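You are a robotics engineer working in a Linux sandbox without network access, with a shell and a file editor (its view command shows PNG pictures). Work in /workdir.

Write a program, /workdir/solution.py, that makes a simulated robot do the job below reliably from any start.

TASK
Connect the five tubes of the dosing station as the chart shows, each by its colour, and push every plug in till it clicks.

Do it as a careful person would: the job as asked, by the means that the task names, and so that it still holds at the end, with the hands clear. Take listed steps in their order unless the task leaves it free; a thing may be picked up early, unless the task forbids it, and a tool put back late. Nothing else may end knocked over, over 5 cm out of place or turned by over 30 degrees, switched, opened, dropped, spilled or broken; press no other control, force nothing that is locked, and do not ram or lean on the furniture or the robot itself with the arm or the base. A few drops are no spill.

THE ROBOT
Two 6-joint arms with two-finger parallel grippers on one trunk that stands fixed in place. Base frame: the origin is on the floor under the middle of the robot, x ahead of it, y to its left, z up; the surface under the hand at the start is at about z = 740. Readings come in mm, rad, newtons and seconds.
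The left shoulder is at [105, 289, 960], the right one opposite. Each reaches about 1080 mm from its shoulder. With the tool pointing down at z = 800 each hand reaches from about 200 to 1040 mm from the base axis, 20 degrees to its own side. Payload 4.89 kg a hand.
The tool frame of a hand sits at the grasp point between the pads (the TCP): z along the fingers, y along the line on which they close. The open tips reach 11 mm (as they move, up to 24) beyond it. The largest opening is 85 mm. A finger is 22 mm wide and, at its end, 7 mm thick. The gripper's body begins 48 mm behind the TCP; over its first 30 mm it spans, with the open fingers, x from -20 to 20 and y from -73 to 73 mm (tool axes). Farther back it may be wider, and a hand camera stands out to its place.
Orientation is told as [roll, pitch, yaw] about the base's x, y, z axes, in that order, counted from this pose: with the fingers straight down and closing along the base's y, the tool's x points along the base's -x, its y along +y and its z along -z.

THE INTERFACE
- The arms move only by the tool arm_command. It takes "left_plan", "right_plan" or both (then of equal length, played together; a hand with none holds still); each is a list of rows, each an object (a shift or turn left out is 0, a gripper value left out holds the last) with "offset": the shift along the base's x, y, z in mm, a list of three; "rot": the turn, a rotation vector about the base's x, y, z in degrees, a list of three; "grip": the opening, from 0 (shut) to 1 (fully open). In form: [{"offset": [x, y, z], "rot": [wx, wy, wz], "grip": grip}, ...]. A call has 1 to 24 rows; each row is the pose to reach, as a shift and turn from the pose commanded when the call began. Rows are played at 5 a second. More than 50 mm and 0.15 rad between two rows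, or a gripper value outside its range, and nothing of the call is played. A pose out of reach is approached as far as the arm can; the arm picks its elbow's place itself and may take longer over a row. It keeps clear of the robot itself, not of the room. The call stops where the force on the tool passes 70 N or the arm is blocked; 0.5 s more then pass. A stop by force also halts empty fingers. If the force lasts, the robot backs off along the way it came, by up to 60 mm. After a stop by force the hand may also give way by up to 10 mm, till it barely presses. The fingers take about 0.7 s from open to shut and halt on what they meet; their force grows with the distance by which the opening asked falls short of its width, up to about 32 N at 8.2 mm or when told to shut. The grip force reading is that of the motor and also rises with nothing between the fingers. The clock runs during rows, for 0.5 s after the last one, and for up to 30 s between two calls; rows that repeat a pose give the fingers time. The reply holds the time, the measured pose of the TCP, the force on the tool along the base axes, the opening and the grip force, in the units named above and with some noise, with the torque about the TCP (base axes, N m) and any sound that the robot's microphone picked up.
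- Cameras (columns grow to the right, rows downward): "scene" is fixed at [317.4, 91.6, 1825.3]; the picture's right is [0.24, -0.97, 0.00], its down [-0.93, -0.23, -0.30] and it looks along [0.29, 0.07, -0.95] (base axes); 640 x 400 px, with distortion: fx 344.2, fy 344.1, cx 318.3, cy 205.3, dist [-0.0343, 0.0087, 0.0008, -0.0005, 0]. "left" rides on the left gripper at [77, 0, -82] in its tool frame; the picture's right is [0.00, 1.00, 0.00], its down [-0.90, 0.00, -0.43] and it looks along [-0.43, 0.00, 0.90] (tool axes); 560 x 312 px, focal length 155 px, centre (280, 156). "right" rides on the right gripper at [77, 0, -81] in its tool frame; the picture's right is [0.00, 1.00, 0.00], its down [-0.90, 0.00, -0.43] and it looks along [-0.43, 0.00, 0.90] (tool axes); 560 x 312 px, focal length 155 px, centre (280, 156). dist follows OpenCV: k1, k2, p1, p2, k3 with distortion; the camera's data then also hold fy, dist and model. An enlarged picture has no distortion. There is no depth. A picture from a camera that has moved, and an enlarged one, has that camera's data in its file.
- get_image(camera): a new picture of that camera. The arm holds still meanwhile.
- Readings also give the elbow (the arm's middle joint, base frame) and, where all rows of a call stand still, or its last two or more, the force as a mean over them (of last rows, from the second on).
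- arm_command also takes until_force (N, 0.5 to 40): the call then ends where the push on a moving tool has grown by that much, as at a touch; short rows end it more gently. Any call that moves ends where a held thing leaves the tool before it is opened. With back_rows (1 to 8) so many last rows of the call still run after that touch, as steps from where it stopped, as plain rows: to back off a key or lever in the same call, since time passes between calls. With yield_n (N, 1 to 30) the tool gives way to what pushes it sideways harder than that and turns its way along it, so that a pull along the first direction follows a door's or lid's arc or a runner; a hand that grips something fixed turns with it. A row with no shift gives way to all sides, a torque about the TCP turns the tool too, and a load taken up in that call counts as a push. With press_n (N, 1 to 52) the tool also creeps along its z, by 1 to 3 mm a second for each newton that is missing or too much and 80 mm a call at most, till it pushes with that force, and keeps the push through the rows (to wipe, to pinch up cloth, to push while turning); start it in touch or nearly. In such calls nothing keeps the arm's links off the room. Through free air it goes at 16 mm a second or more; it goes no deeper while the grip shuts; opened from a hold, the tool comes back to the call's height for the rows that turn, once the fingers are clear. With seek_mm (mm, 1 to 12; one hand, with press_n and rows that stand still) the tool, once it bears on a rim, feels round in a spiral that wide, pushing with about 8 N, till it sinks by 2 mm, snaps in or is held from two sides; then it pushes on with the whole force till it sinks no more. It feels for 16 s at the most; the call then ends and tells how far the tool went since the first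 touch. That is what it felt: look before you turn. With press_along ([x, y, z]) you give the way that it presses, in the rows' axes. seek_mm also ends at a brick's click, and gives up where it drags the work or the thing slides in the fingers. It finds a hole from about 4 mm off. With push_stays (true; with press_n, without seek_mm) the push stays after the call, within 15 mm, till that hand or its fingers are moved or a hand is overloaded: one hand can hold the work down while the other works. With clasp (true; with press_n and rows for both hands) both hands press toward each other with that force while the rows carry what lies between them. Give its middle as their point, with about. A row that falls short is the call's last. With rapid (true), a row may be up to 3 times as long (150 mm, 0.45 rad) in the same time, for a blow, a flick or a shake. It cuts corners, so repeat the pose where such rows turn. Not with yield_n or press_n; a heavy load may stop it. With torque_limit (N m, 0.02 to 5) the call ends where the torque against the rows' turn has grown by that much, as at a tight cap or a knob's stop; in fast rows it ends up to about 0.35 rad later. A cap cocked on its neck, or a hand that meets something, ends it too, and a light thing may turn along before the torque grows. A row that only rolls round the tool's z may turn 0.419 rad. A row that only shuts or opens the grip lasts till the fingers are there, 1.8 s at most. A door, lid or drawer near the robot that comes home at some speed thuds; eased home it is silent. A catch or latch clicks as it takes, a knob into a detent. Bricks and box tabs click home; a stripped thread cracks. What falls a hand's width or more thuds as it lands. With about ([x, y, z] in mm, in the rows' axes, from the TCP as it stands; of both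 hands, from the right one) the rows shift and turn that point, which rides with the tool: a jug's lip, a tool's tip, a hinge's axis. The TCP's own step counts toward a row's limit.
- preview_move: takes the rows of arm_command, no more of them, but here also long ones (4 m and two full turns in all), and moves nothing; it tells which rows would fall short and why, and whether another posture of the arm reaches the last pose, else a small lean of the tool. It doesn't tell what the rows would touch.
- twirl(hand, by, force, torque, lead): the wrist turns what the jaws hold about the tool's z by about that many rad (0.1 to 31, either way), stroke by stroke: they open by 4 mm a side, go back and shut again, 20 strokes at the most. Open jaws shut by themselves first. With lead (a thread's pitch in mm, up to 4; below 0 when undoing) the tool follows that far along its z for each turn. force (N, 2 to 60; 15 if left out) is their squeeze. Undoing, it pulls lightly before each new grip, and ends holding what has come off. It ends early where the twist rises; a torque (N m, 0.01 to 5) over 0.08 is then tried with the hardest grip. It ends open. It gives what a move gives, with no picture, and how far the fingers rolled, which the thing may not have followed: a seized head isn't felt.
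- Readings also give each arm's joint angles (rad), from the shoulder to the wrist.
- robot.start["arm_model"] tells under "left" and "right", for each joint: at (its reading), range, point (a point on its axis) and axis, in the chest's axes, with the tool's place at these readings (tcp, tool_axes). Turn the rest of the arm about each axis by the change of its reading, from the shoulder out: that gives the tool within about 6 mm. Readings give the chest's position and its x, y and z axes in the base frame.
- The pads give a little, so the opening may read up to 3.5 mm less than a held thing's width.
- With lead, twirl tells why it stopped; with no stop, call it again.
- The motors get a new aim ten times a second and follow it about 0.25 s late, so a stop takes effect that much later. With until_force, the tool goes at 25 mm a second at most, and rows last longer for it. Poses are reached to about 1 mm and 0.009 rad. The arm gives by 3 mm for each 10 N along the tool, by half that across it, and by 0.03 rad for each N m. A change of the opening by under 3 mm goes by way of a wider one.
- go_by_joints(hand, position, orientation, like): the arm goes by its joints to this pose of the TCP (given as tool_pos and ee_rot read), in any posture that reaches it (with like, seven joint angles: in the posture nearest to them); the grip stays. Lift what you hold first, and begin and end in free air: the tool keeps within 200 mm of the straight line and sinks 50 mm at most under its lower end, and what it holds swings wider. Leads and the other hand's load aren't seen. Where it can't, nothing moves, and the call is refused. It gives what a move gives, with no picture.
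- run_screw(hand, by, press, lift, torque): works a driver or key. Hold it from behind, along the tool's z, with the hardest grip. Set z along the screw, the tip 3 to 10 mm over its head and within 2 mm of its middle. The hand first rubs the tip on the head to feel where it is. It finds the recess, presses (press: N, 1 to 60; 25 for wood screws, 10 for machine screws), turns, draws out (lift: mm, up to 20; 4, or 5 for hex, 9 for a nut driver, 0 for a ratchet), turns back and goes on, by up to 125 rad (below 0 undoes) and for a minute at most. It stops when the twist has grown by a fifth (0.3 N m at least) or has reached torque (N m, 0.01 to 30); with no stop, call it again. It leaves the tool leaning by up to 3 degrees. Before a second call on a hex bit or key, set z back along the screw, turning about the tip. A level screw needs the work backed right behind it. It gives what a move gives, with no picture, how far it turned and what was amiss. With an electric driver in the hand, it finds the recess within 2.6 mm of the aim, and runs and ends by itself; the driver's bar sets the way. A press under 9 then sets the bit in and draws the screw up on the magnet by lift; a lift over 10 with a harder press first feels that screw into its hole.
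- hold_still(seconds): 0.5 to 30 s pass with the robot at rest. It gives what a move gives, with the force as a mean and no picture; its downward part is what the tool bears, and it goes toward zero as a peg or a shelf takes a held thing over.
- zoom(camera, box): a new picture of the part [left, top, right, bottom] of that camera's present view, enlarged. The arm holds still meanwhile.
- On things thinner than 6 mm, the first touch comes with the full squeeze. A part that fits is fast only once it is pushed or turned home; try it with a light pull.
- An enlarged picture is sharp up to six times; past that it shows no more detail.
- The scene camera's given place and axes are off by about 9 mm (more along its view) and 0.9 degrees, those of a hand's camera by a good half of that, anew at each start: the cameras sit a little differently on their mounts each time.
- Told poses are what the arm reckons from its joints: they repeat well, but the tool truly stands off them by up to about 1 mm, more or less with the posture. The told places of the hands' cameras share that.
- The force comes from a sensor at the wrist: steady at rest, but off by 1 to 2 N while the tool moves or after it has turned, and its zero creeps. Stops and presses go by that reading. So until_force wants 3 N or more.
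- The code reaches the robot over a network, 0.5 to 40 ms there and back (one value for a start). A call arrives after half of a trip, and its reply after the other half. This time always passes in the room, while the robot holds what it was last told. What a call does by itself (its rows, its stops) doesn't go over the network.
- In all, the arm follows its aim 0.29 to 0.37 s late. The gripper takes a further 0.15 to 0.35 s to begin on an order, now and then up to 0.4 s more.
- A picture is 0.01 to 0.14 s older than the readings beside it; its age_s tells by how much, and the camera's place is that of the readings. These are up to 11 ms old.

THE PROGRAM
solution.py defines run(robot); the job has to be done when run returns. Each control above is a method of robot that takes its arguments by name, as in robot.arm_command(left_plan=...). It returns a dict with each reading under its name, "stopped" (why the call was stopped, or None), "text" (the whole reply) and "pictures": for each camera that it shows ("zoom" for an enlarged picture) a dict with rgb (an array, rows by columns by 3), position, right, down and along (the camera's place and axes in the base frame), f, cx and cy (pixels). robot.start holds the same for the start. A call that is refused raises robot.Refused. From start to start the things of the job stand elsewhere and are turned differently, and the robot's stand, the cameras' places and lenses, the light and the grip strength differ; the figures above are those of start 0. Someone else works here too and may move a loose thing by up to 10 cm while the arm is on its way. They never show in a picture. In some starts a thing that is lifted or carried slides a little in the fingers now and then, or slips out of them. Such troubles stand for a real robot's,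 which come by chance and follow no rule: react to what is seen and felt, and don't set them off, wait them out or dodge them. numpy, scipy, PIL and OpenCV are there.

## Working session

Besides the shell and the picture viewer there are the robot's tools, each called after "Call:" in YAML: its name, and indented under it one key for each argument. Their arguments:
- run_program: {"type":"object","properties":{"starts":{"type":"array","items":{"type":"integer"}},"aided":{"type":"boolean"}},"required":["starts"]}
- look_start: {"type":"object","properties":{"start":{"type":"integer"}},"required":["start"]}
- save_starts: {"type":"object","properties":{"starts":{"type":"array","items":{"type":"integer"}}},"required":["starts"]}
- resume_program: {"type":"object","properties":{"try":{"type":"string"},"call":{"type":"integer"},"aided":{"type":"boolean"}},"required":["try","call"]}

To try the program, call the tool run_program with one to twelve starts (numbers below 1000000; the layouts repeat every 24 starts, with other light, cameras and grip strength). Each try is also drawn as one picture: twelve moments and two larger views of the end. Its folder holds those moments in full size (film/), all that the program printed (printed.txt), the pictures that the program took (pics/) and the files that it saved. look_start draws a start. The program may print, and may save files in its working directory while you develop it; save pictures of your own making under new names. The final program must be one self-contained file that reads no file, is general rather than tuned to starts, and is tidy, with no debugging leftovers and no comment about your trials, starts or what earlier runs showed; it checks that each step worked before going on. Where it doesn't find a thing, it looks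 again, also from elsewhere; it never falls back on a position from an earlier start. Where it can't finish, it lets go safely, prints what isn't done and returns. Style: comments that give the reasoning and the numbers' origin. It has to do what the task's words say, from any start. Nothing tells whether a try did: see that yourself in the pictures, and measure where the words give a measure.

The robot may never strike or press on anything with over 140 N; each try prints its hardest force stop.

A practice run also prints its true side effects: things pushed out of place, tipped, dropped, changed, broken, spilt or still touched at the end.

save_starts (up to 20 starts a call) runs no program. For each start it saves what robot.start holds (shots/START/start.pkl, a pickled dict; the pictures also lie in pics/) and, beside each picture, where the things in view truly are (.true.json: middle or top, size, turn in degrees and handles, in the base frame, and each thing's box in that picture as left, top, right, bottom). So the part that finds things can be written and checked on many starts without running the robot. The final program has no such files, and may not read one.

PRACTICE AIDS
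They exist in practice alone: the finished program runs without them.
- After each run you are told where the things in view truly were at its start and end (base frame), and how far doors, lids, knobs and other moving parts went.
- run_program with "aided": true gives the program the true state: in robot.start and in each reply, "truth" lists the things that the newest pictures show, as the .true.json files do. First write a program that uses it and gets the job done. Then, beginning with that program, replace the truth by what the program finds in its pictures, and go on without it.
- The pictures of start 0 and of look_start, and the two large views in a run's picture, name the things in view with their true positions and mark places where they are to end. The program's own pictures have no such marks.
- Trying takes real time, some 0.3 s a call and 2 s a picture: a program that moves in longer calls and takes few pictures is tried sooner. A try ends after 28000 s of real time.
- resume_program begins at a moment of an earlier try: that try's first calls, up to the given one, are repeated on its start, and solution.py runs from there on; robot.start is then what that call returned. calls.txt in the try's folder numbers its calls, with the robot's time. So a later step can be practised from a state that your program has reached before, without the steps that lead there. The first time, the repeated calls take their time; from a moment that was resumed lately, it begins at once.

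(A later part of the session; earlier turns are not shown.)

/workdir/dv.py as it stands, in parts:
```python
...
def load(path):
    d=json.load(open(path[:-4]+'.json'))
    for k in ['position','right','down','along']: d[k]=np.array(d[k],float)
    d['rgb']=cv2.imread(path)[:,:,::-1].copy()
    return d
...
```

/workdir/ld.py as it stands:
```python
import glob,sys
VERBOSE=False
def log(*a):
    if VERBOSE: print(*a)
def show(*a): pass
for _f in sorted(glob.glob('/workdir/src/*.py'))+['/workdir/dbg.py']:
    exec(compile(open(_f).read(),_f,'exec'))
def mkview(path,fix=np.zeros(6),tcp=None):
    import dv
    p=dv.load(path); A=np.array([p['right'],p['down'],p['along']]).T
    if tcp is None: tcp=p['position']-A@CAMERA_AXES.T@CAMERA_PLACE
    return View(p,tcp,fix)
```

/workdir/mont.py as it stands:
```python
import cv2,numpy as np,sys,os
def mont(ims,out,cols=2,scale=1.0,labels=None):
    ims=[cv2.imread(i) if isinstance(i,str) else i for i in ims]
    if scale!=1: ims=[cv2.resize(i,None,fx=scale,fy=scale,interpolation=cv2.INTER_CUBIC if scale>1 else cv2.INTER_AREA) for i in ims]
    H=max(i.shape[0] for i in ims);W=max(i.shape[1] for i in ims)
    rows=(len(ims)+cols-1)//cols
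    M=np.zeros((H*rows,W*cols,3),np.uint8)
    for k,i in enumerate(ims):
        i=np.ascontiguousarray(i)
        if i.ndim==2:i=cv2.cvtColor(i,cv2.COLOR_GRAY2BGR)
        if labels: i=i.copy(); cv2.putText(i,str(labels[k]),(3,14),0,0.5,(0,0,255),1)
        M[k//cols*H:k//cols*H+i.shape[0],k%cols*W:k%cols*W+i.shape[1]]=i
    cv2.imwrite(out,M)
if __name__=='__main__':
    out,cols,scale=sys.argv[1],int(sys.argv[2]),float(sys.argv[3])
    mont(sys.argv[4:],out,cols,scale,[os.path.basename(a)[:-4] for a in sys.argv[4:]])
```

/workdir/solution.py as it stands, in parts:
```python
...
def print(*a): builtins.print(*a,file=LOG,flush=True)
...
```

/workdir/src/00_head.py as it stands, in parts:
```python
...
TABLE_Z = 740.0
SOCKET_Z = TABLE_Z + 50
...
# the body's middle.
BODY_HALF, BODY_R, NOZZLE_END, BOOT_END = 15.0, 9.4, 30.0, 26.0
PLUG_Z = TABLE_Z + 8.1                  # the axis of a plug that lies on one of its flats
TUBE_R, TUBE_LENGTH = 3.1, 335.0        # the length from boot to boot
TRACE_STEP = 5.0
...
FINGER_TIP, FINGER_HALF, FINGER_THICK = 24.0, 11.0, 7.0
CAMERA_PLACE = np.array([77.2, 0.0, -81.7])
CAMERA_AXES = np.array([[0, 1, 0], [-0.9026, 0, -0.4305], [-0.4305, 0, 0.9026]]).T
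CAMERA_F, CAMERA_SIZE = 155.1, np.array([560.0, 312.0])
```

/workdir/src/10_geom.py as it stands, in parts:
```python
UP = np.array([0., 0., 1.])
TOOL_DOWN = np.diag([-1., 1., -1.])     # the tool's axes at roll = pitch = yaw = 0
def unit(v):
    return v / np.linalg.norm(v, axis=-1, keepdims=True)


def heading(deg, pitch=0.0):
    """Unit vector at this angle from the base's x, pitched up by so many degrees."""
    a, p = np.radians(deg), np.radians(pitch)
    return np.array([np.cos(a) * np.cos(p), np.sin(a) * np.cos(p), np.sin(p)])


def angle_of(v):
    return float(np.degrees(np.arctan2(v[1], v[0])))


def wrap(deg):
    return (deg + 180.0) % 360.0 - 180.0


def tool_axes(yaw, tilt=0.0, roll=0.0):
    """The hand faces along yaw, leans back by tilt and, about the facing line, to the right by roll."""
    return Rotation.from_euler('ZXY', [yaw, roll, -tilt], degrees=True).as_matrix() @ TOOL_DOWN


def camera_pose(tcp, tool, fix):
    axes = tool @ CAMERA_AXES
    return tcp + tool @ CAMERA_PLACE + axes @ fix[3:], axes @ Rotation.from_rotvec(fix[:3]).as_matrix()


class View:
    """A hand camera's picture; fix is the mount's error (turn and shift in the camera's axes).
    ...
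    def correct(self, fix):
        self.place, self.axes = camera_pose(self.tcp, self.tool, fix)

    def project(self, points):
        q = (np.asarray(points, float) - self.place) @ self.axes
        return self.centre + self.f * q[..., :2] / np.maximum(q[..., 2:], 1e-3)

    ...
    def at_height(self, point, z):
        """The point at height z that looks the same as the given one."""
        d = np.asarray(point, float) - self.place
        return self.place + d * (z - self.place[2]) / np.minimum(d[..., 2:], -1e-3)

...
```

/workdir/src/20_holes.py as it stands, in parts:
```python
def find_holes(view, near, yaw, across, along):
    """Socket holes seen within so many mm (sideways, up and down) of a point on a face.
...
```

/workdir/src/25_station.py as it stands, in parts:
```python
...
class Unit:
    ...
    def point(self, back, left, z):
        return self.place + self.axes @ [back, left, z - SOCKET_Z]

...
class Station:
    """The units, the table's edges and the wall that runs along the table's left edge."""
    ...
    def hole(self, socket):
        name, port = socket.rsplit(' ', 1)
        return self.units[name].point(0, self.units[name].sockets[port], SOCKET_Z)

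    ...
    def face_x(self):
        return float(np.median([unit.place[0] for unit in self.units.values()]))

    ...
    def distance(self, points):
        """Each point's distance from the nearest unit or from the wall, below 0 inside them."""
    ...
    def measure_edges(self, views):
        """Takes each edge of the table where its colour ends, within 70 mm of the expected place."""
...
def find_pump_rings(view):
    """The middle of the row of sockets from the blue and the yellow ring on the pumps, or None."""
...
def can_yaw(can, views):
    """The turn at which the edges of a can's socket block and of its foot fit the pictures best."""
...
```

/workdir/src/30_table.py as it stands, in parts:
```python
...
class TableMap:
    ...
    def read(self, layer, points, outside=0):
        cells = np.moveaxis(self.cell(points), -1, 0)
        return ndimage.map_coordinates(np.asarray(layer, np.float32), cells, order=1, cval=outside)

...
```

View /workdir/v/a.png

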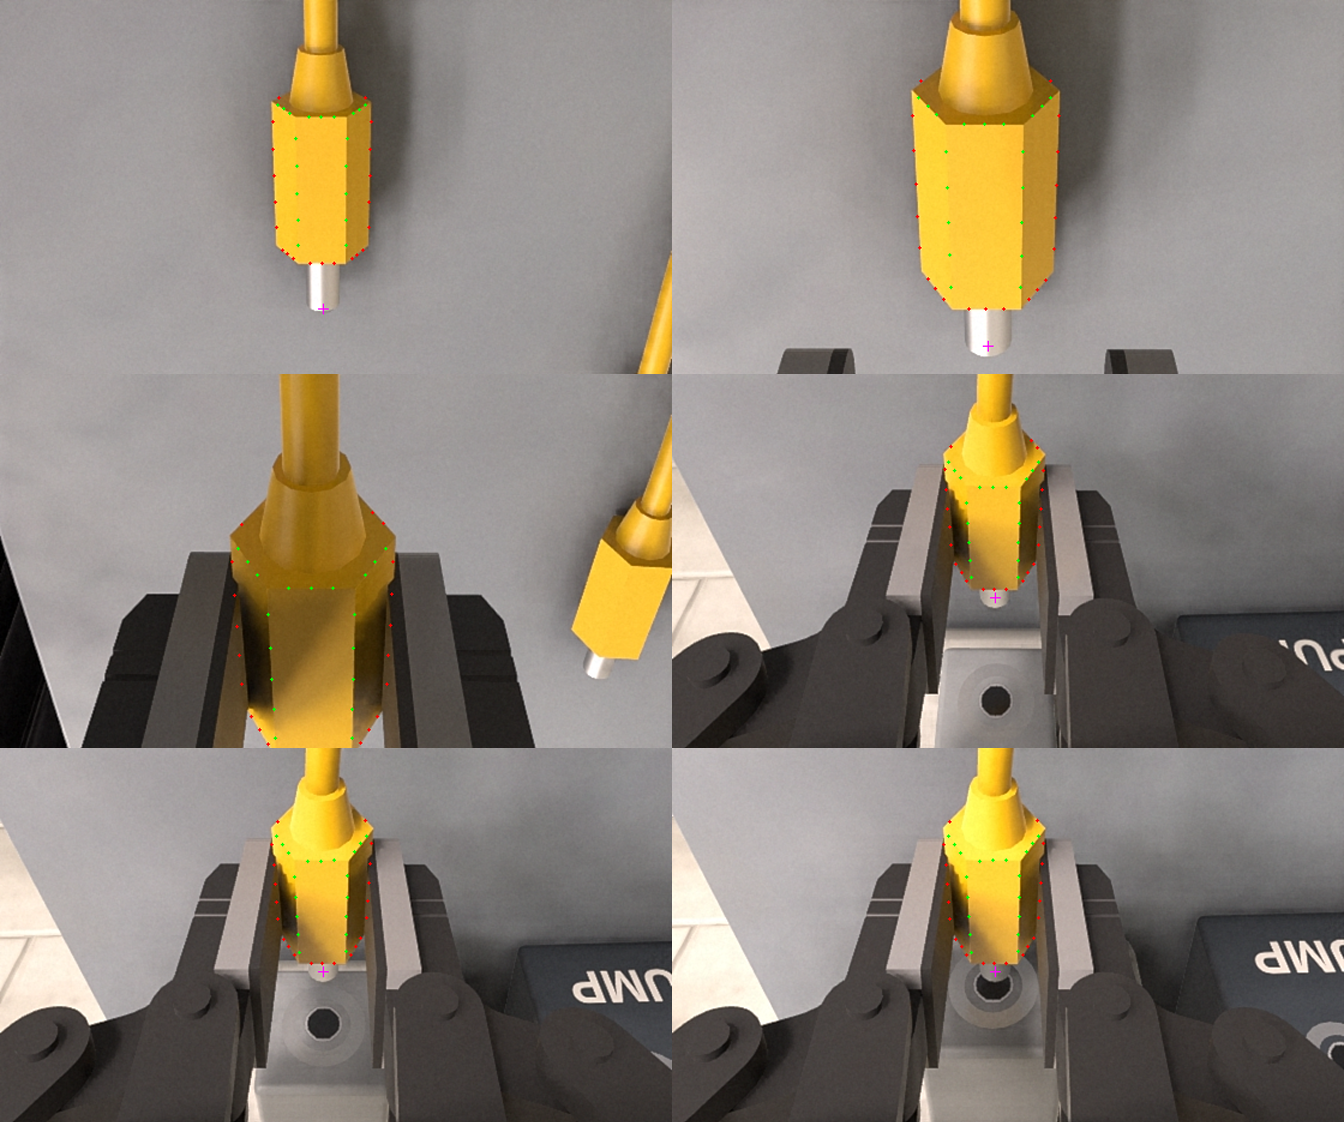

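```bash
cd /workdir && python - <<'E'
import re
p='src/00_head.py'; s=open(p).read()
s=s.replace("15.0, 9.4, 30.0, 26.0","15.0, 9.3, 30.0, 26.0").replace("3.1, 335.0 ","3.1, 329.0 ")
s=s.replace("""CAMERA_F, CAMERA_SIZE = 155.1, np.array([560.0, 312.0])
""","""CAMERA_F, CAMERA_SIZE = 155.1, np.array([560.0, 312.0])
FULL_OPENING = 85.0

# The arms, from robot.start['arm_model']: the left one's upright axis at the shoulder's height,
# the way from the TCP to the wrist, the wrist's link, and its distance from the arm's plane.
ARM_BASE = np.array([60.0, 420.0, 960.0])
WRIST_BACK, WRIST_LINK, WRIST_ASIDE = 242.0, 100.0, 134.0
ARM_REACH = 795.0                       # links of 425 and 392, not quite stretched
WRIST_TURN = 165.0                      # the last joint's range is 175 either way
""")
open(p,'w').write(s)
p='src/10_geom.py'; s=open(p).read()
a=s.index("def tool_axes"); b=s.index("def camera_pose")
s=s[:a]+'''def tool_axes(pose):
    """A pose is the TCP's x, y, z and the hand's yaw, tilt and roll; also takes rows of poses.

    The hand faces along yaw, leans back by tilt and, about the facing line, to the right by roll.
    """
    angles = np.asarray(pose, float)[..., [3, 5, 4]] * [1, 1, -1]
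    return Rotation.from_euler('ZXY', angles, degrees=True).as_matrix() @ TOOL_DOWN


def pose_with(in_tool, at, yaw, tilt, roll=0.0):
    """The pose that puts a point of the tool at a place."""
    pose = np.array([0, 0, 0, yaw, tilt, roll], float)
    pose[:3] = at - tool_axes(pose) @ in_tool
    return pose


def shifted(pose, by):
    return pose + np.array([*by, 0, 0, 0])


def in_steps(poses, length, angle):
    """The poses along straight lines between the given ones, from the first step on."""
    steps = []
    for a, b in zip(poses, poses[1:]):
        count = np.ceil(max(np.linalg.norm((b - a)[:3]) / length, np.abs(b - a)[3:].sum() / angle, 1))
        steps += [a + (b - a) * (k + 1) / count for k in range(int(count))]
    return np.array(steps)


'''+s[b:]
open(p,'w').write(s)
E
cat > src/40_hand.py <<'E'
class Trouble(Exception):
    """A step didn't work; what was done so far stands."""


def hand_spheres(opening):
    """Middles and radii of spheres that fill the gripper, its camera and the wrist behind it."""
    half = opening / 2
    one_side = [(5, half + 2, 18, 6), (-5, half + 2, 18, 6), (0, half + 9, -2, 11), (0, half + 15, -20, 14),
                (0, half / 2 + 34, -46, 16), (0, 53, -72, 18)]
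    spheres = np.array(one_side + [(x, -y, z, r) for x, y, z, r in one_side] + [
        (0, 0, -100, 42), (0, 0, -140, 42), (0, 0, -190, 42), (0, 0, -WRIST_BACK, 58),
        (-43, 0, -98, 18), (-43, 0, -116, 18), (77, 0, -95, 26)], float)
    return spheres[:, :3], spheres[:, 3]


class Hand:
    """One arm with its gripper and camera."""

    def __init__(self, robot, name):
        self.robot, self.name = robot, name
        self.side = 1 if name == 'left' else -1
        self.fix = np.zeros(6)
        self.note(robot.start)

    def note(self, reply):
        self.tcp = np.array(reply[self.name + '_tool_pos'], float)
        turn = Rotation.from_euler('xyz', reply[self.name + '_ee_rot'])
        self.tool = turn.as_matrix() @ TOOL_DOWN
        yaw, roll, lean = turn.as_euler('ZXY', degrees=True)
        self.pose = self.unwound(np.array([*self.tcp, yaw, -lean, roll]))
        self.force = np.array(reply[self.name + '_ft_force'], float)
        self.opening = float(reply[self.name + '_opening'])

    def arm(self, poses):
        """The direction of the arm's plane, and the joint at the forearm's end with its cap."""
        along_tool = tool_axes(poses)[..., 2]
        wrist = poses[..., :3] - WRIST_BACK * along_tool
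        x, y, _ = np.moveaxis(wrist - ARM_BASE * [1, self.side, 1], -1, 0)
        plane = np.arctan2(y, x) + self.side * np.arcsin(WRIST_ASIDE / np.maximum(np.hypot(x, y), WRIST_ASIDE))
        normal = np.stack([-np.sin(plane), np.cos(plane), 0 * plane], -1)
        joint = wrist - WRIST_LINK * unit(np.cross(along_tool, normal))
        return np.degrees(plane), joint + self.side * WRIST_ASIDE * normal, joint + self.side * 147 * normal

    def unwound(self, poses):
        """The same poses with their yaw counted the way that the wrist can turn."""
        poses = np.array(poses, float)
        plane = self.arm(poses)[0]
        poses[..., 3] = plane + wrap(poses[..., 3] - plane)
        return poses

    def clearance(self, poses, opening, station):
        """How far hand and wrist stay from the units and the wall; -100 where out of reach."""
        poses = np.atleast_2d(poses)
        plane, joint, cap = self.arm(poses)
        middles, radii = hand_spheres(opening)
        points = poses[:, None, :3] + np.einsum('nij,kj->nki', tool_axes(poses), middles)
        room = (station.distance(np.concatenate([points, cap[:, None]], 1)) - [*radii, 40]).min(1)
        reached = ((np.linalg.norm(joint - ARM_BASE * [1, self.side, 1], axis=1) < ARM_REACH)
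                   & (np.abs(poses[:, 3] - plane) < WRIST_TURN))
        return np.where(reached, room, -100)

    def command(self, rows, **options):
        reply = self.robot.arm_command(**{self.name + '_plan': rows}, **options)
        self.note(reply)
        log('    %s %d rows' % (self.name, len(rows)), options, 't', reply['t'], self.pose.round(1), 'F', self.force, 'w', self.opening, reply['stopped'] or '', reply.get('heard') or '')  #DBG
        return reply

    def follow(self, poses, opening=None, step=45.0, **options):
        """Goes through the poses on straight lines. Gives why it stopped, or None."""
        # A row may be 50 mm and 8.6 degrees long; the rest is for the arm's lag at a call's end.
        steps = in_steps([self.pose, *poses], step, 7.5)
        for first in range(0, len(steps), 24):
            if np.linalg.norm(steps[first, :3] - self.tcp) > 50:
                return 'fell short'
            rows = [{'offset': (pose[:3] - self.tcp).tolist(),
                     'rot': Rotation.from_matrix(tool_axes(pose) @ self.tool.T).as_rotvec(degrees=True).tolist(),
                     **({} if opening is None else {'grip': opening / FULL_OPENING})}
                    for pose in steps[first:first + 24]]
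            stopped = self.command(rows, **options)['stopped']
            if stopped:
                return stopped
        miss = np.abs(self.pose - steps[-1])
        return 'fell short' if miss[:3].max() > 8 or miss[3:].max() > 4 else None

    def push(self, way, step, **options):
        """Shifts the aim in rows of about step mm, whatever the arm has given under load."""
        count = int(np.clip(np.ceil(np.linalg.norm(way) / step), 1, 24))
        return self.command([{'offset': (np.asarray(way) * (k + 1) / count).tolist()} for k in range(count)], **options)

    def grip(self, opening):
        self.command([{'grip': opening / FULL_OPENING}] * 2)

    def look(self, point, times):
        """A picture enlarged so many times about a point in space."""
        place, axes = camera_pose(self.tcp, self.tool, self.fix)
        x, y, depth = (point - place) @ axes
        half = CAMERA_SIZE / 2 / times
        middle = np.clip(CAMERA_SIZE / 2 + CAMERA_F * np.array([x, y]) / max(depth, 1), half, CAMERA_SIZE - half)
        return self.zoom([*(middle - half), *(middle + half)])

    def zoom(self, box):
        picture = self.robot.zoom(camera=self.name, box=[float(edge) for edge in box])['pictures']['zoom']
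        return View(picture, self.tcp, self.fix)

    def route(self, goal, opening, station, lowest, fits=None):
        """Poses that lead to the goal clear of the units and the wall, crossing no lower than lowest.

        The hand rises, backs away as far as need be, turns on its way and comes down again. fits
        may tell how many mm a line of poses has to spare in some other respect.
        """
        ends = [self.pose, goal]
        needed = min(10.0, self.clearance(ends, opening, station).min() - 1)
        heights = [max(lowest - pose[2], 0) * UP for pose in ends]
        detours = [np.array(d, float) for d in itertools.product((0, -40, -100), (0, -50, -130), (0, 60, 200))]
        options = sorted(itertools.product(detours, repeat=2), key=lambda pair: np.linalg.norm(pair, axis=1).sum())
        best = None
        for pair in options:
            # At the top the hand stands right over the start and the goal, lest it sweep the table.
            over = [shifted(pose, height) for pose, height in zip(ends, heights)]
            poses = [over[0], shifted(over[0], pair[0]), shifted(over[1], pair[1]), over[1], goal]
            line = in_steps([self.pose, *poses], 15, 8)
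            spare = self.clearance(line, opening, station).min() - needed
            if fits:
                spare = min(spare, fits(line))
            if best is None or spare > best[0]:
                best = spare, poses
            if spare >= 0:
                break
        if best[0] + needed < min(needed, 0) - 3:
            raise Trouble('no free way for the %s hand' % self.name)
        poses = [self.pose, *best[1]]
        return [b for a, b in zip(poses, poses[1:]) if np.abs(b - a).max() > 0.01] or [goal]

    def travel(self, goal, station, opening=None):
        """Takes the empty hand to a pose; on the way its tips stay 60 mm over the seated plugs."""
        widest = max(self.opening, opening or 0)
        poses = self.route(self.unwound(goal), widest, station, SOCKET_Z + 70 + FINGER_TIP)
        if self.follow(poses, opening):
            raise Trouble('the %s hand was stopped on its way' % self.name)
E
cat > src/50_setup.py <<'E'
def locate_station(hand):
    """Looks for the pumps' rings from high above the table, from one place after the other."""
    for x, y, tilt in ((450, 180, 25), (380, 180, 25), (450, 60, 25), (450, 260, 30), (520, 150, 15)):
        hand.follow([pose_with(CAMERA_PLACE, [x, y, 1250], 0, tilt)], opening=0)
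        middle = find_pump_rings(hand.look(hand.tcp + hand.tool @ [-30, 0, 300], 2))
        if middle is not None:
            return Station(middle)
    raise Trouble('the station was not found')


def find_sockets(view, unit):
    """Where a unit's holes are, left first, if it stands near its supposed place; else None."""
    offsets = np.array(list(unit.sockets.values()), float)
    for forward in (0, 20, -20, 40, -40, 60):
        seen = find_holes(view, unit.point(-forward, 0, SOCKET_Z), unit.yaw, offsets[0] + 35, 9)
        # All holes are at one height, which tells how far off each is.
        holes = sorted((view.at_height(hole, SOCKET_Z) for hole in seen), key=lambda hole: -hole[1])
        for row in map(np.array, itertools.combinations(holes, len(offsets))):
            if np.all(np.abs(np.linalg.norm(np.diff(row, axis=0), axis=1) + np.diff(offsets)) < 9):
                return row
    return None


def place_unit(unit, holes):
    unit.place = holes.mean(0)
    if len(holes) > 1:
        unit.yaw = angle_of(holes[0] - holes[-1]) - 90


def scan_unit(hand, unit, station):
    """Finds a unit's place and turn; from elsewhere if a tube hides a hole."""
    for eye, yaw, tilt in (((-200, 0, 110), 0, 30), ((-150, -50, 130), 20, 20), ((-150, 50, 130), -20, 20),
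                           ((-240, 0, 90), 0, 40)):
        poses = [pose_with(CAMERA_PLACE, unit.place + eye, yaw, tilt, roll) for roll in (0, 10, 20, 30)]
        free = [pose for pose in poses if hand.clearance(pose, hand.opening, station)[0] > 25]
        if not free:
            continue
        hand.travel(free[0], station)
        view = hand.look(unit.place, 3.5)
        holes = find_sockets(view, unit)
        if holes is not None:
            place_unit(unit, holes)
            if unit.kind == 'can':
                unit.yaw = can_yaw(unit, [view])
            log('scan', unit.name, unit.place.round(1), round(unit.yaw, 1))  #DBG
            return
    raise Trouble('the sockets of the %s were not found' % unit.name)


def calibrate(hand, station):
    """Finds the error of the camera's mount from the feed unit's holes, seen from six sides."""
    feed = station.units['FEED']
    scan_unit(hand, feed, station)
    sightings = []
    for eye, *angles in (((-230, 0, 110), 0, 35, 0), ((-190, -50, 130), 45, 25, 0), ((-190, 0, 170), 0, 5, 0),
                         ((-190, 50, 130), -45, 25, 0), ((-170, 0, 110), 0, 30, 25), ((-170, 0, 110), 0, 30, -25),
                         ((-200, -30, 120), 25, 25, 15), ((-200, 30, 120), -25, 25, -15)):
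        if len(sightings) < 6:
            hand.travel(pose_with(CAMERA_PLACE, feed.place + eye, *angles), station)
            view = hand.look(feed.place, 3)
            holes = find_sockets(view, feed)
            if holes is not None:
                sightings.append((view, view.project(holes)))
    offsets = np.array(list(feed.sockets.values()), float)[:, None]

    def misses(x):
        # The unknowns: the mount's turn and shift, the feed unit's place and turn.
        holes = x[6:9] + offsets * heading(x[9] + 90)
        terms = []
        for view, pixels in sightings:
            view.correct(x[:6])
            terms.append(((view.project(holes) - pixels) * np.linalg.norm(x[6:9] - view.place) / view.f).ravel())
        # A sighting is good to 0.4 mm; the mount is off by about 0.01 rad and 4 mm, as given.
        return np.concatenate([np.concatenate(terms) / 0.4, x[:3] / 0.01, x[3:6] / 4, [(x[8] - SOCKET_Z) / 0.7]])

    if len(sightings) >= 4:
        fit = least_squares(misses, [0] * 6 + [*feed.place, feed.yaw], x_scale='jac', loss='soft_l1', f_scale=2)
        log('calibrated', hand.name, len(sightings), np.degrees(fit.x[:3]).round(2), fit.x[3:].round(2), 'miss', np.median(np.abs(fit.fun)).round(2), np.abs(fit.fun).max().round(2))  #DBG
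        if np.median(np.abs(fit.fun)) < 1:
            hand.fix = fit.x[:6]
            feed.place, feed.yaw = np.array([*fit.x[6:8], SOCKET_Z]), fit.x[9]
            return
    raise Trouble('the %s camera could not be calibrated' % hand.name)
E
cat > src/60_job.py <<'E'
class Job:
    def __init__(self, robot):
        self.left, self.right = self.hands = Hand(robot, 'left'), Hand(robot, 'right')
        self.station = None
        self.active = self.left

    def rest_pose(self, hand):
        """High up at its own side, clear of the wall and of the other arm's work."""
        return np.array([400, 380, 1120, 0, 0, 0.]) if hand is self.left else np.array([420, -480, 1100, 0, 0, 0.])

    def use(self, hand):
        if hand is not self.active:
            self.active.travel(self.rest_pose(self.active), self.station)
            self.active = hand

    def set_up(self):
        self.right.follow([shifted(self.right.pose, [0, 0, 60]), self.rest_pose(self.right)], opening=30)
        self.station = station = locate_station(self.left)
        log('station', station.face_x(), station.left)  #DBG
        self.left.grip(30)
        station.measure_edges(self.pictures_of_table())
        log('edges', station.front, station.left, station.right)  #DBG
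        for hand, names in ((self.right, ('GUM pump', 'GUM can')), (self.left, ('WATER can', 'DEV pump', 'DEV can'))):
            self.use(hand)
            calibrate(hand, station)
            for name in names:
                scan_unit(hand, station.units[name], station)
        views = self.pictures_of_table()
        station.measure_edges(views)
        log('edges', station.front, station.left, station.right)  #DBG
        dump('survey', (station, views, self.left.fix, self.right.fix))  #DBG

    def pictures_of_table(self):
        """Four enlarged pictures from 450 mm up cover the table at about 1 mm a pixel."""
        hand, station = self.active, self.station
        eye = [station.face_x() - 220, (station.left + station.right) / 2, TABLE_Z + 450]
        hand.travel(pose_with(CAMERA_PLACE, eye, 0, 0), station)
        width, height = CAMERA_SIZE / 3
        return [hand.zoom([x, y, x + width, y + height]) for y in (5, 100) for x in (285 - width, 275)]


def run(robot):
    job = Job(robot)
    job.set_up()
E
cat > dbg_run.py <<'E'
import pickle as _pickle, time as _time
VERBOSE = False
np.set_printoptions(suppress=True, precision=2, linewidth=200)
_LOG = open('log.txt', 'w')
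_T0 = _time.time()
_N = [0]
def log(*a):
    print('%5.0f' % (_time.time() - _T0), *a, file=_LOG, flush=True)
def show(name, im):
    _N[0] += 1
    cv2.imwrite('d%03d_%s.jpg' % (_N[0], name), im)
    log('   picture d%03d_%s' % (_N[0], name))
def _plain(o):
    if isinstance(o, (list, tuple)): return [_plain(x) for x in o]
    if isinstance(o, dict): return {k: _plain(v) for k, v in o.items()}
    if type(o).__name__ == 'View': return dict(_cls='View', **{**o.__dict__, 'rgb': o.rgb.astype(np.uint8)})
    if type(o).__name__ in ('Station', 'Unit', 'Plug', 'Tube'): return dict(_cls=type(o).__name__, **_plain(o.__dict__))
    return o
def dump(name, o):
    _N[0] += 1
    _pickle.dump(_plain(o), open('d%03d_%s.pkl' % (_N[0], name), 'wb'))
    log('   dump d%03d_%s' % (_N[0], name))
E
cat > build.py <<'E'
import glob,sys,re
final='final' in sys.argv
parts=[open(f).read().rstrip('\n') for f in sorted(glob.glob('/workdir/src/*.py'))]
if not final: parts.insert(1,open('/workdir/dbg_run.py').read()+'\n\n'+open('/workdir/dbg.py').read())
s='\n\n\n'.join(parts)+'\n'
if final: s=''.join(l for l in s.splitlines(True) if not l.rstrip().endswith('#DBG'))
compile(s,'solution.py','exec'); open('/workdir/solution.py','w').write(s); print(len(s.splitlines()),'lines')
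E
cat >> ld.py <<'E'
def dump(*a): pass
def undump(path):
    import pickle
    def rec(o):
        if isinstance(o,list): return [rec(x) for x in o]
        if isinstance(o,dict):
            d={k:rec(v) for k,v in o.items()}
            if '_cls' in d:
                c=globals()[d.pop('_cls')]; x=c.__new__(c); x.__dict__.update(d)
                if c is View: x.rgb=x.rgb.astype(np.float32)
                return x
            return d
        return o
    return rec(pickle.load(open(path,'rb')))
np.set_printoptions(suppress=True,precision=2,linewidth=170)
E
python build.py
```

```text
1048 lines
```

Call:
run_program:
  starts: [15]

```text
start 15: the program ran to its end; ended at 82 s after 62 calls; force stops 0; side effects: none; picture: runs/007_start15/film.png
truly, at the start (base frame, mm): blue tube middle [723.0, 358.0, 745.0]; blue plug middle [705.0, 545.0, 748.0], turned 5.0 degrees; blue plug middle [740.0, 171.0, 748.0], turned 5.0 degrees; blue tube middle [677.0, 220.0, 746.0]; blue plug middle [673.0, 407.0, 748.0], turned 6.0 degrees; blue plug middle [650.0, 36.0, 748.0], turned -15.0 degrees; white tube middle [558.0, 124.0, 746.0]; white plug middle [555.0, 311.0, 748.0], turned -1.0 degrees; white plug middle [594.0, -57.0, 749.0], turned 24.0 degrees; yellow tube middle [692.0, 98.0, 745.0]; yellow plug middle [652.0, 281.0, 748.0], turned 13.0 degrees; yellow plug middle [734.0, -85.0, 748.0], turned 12.0 degrees; yellow tube middle [562.0, 19.0, 745.0]; yellow plug middle [592.0, 204.0, 748.0], turned -10.0 degrees; yellow plug middle [530.0, -166.0, 748.0], turned -8.0 degrees; gum can middle [860.0, -175.0, 851.0], turned -92.0 degrees
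truly, at the end (base frame, mm): blue tube middle [723.0, 358.0, 745.0]; blue plug middle [705.0, 545.0, 748.0], turned 5.0 degrees; blue plug middle [740.0, 171.0, 748.0], turned 5.0 degrees; blue tube middle [677.0, 220.0, 746.0]; blue plug middle [673.0, 407.0, 748.0], turned 6.0 degrees; blue plug middle [650.0, 36.0, 748.0], turned -15.0 degrees; white tube middle [558.0, 124.0, 746.0]; white plug middle [555.0, 311.0, 748.0], turned -1.0 degrees; white plug middle [594.0, -57.0, 749.0], turned 24.0 degrees; yellow tube middle [692.0, 98.0, 745.0]; yellow plug middle [652.0, 281.0, 748.0], turned 13.0 degrees; yellow plug middle [734.0, -85.0, 748.0], turned 12.0 degrees; yellow tube middle [562.0, 19.0, 745.0]; yellow plug middle [592.0, 204.0, 748.0], turned -10.0 degrees; yellow plug middle [530.0, -166.0, 748.0], turned -8.0 degrees; water can middle [868.0, 273.0, 851.0], turned -89.0 degrees
```

```bash
cd /workdir && grep -v rows runs/007_start15/log.txt | cut -c1-220; ls runs/007_start15
```

```text
    5 rings [(np.float32(1.5617537), array([880.23, 400.38, 852.  ]), array([877.23, -40.62, 852.  ]))]
    5 station 788.2349784931529 644.8760582844445
   10 edges 472.2349784931529 639.8760582844445 -261.1239417155555
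   16 scan FEED [790.6 115.1 790. ] 0.7
   42 calibrated right 5 [0.2  0.72 0.32] [  3.67  -0.81  -7.09 789.4  121.57 789.6   -0.11] miss 0.15 1.77
   45 scan GUM pump [788.7 -41.4 790. ] -0.2
   47 scan GUM can [ 779.7 -172.1  790. ] -2.0
   52 scan FEED [783.3 121.7 790. ] -0.7
   74 calibrated left 5 [-0.04 -0.4  -0.36] [  1.63   4.36   8.25 789.78 121.8  790.22  -0.04] miss 0.18 2.06
   77 scan WATER can [789.1 271.5 790. ] 1.5
   79 scan DEV pump [790.4 399.9 790. ] -0.1
   81 scan DEV can [778.2 520.4 790. ] 7.0
   85 edges 480.2349784931529 627.8760582844445 -262.1239417155555
   85    dump d001_survey
calls.txt
d001_survey.pkl
film
film.png
log.txt
pics
printed.txt
solution.py
```

```bash
cd /workdir && f=($(ls runs/007_start15/pics/*zoom.png)); echo ${#f[@]}; python mont.py v/a.png 3 0.8 ${f[0]} ${f[@]:6:8} ; python mont.py v/b.png 2 1 ${f[@]: -4}
```

```text
32
```

View /workdir/v/a.png

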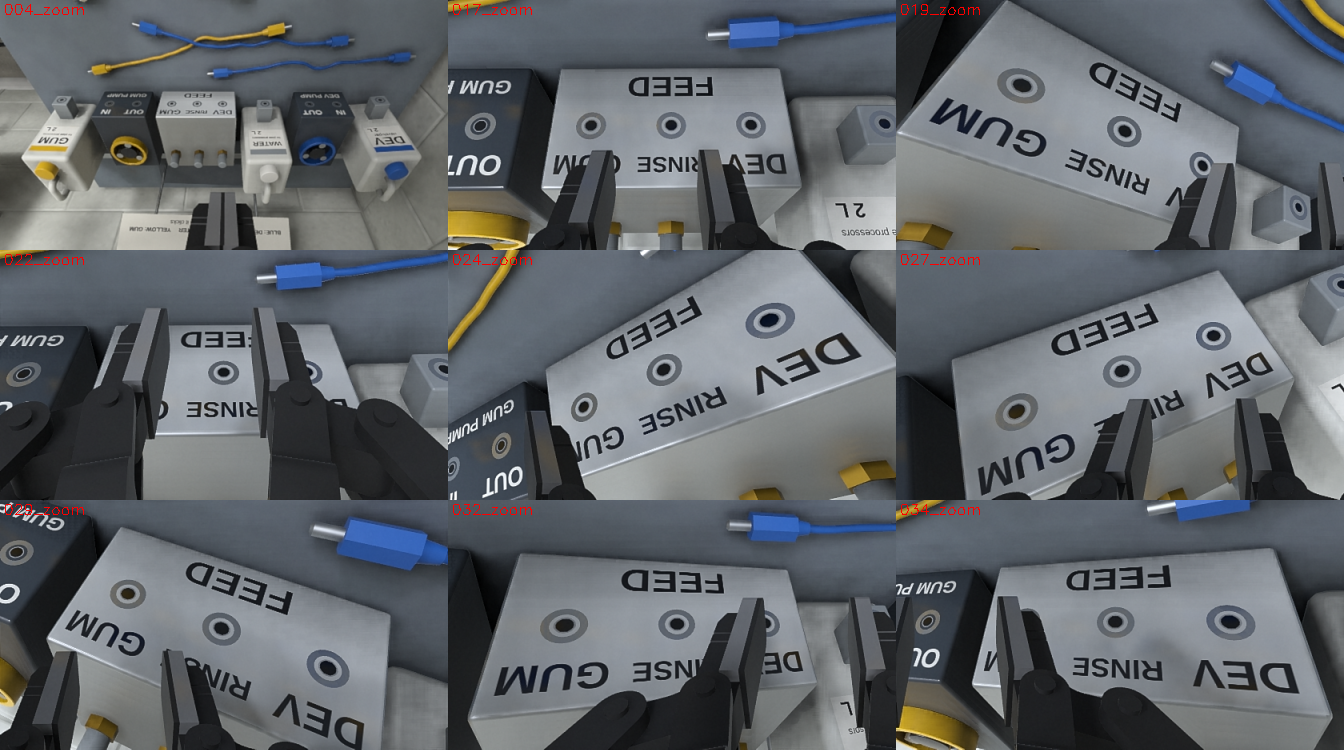

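View /workdir/v/b.png

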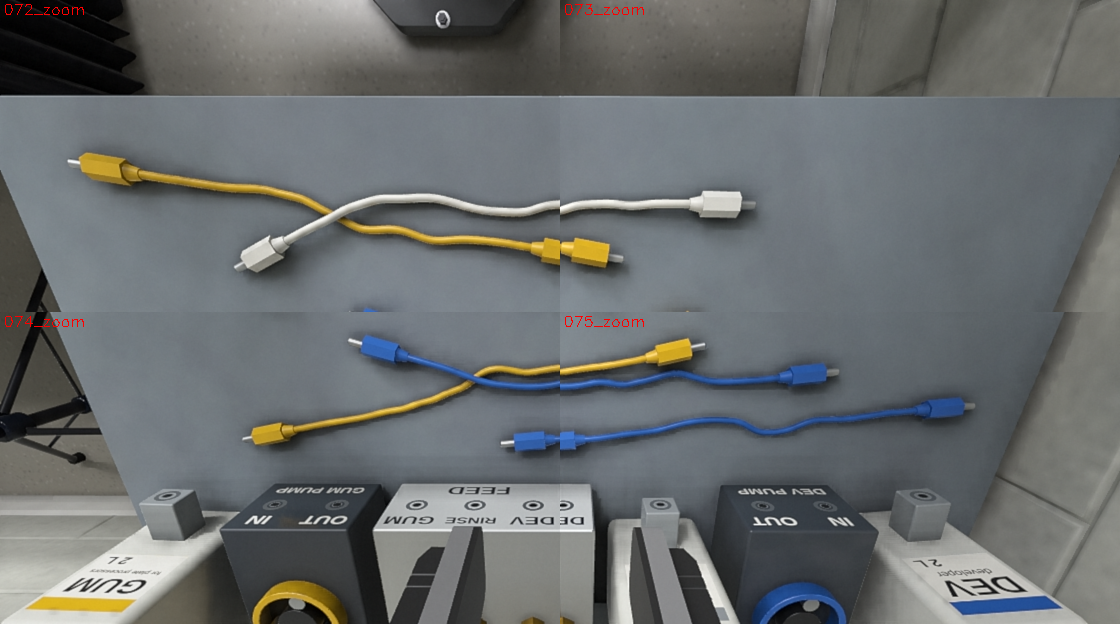

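```bash
cd /workdir && python - <<'E'
p='src/60_job.py'; s=open(p).read()
s=s.replace("self.rest_pose(self.right)], opening=30)","self.rest_pose(self.right)], FULL_OPENING)")
s=s.replace("self.left.grip(30)","self.left.grip(FULL_OPENING)")
open(p,'w').write(s)
E
python build.py
```

```text
1048 lines
```

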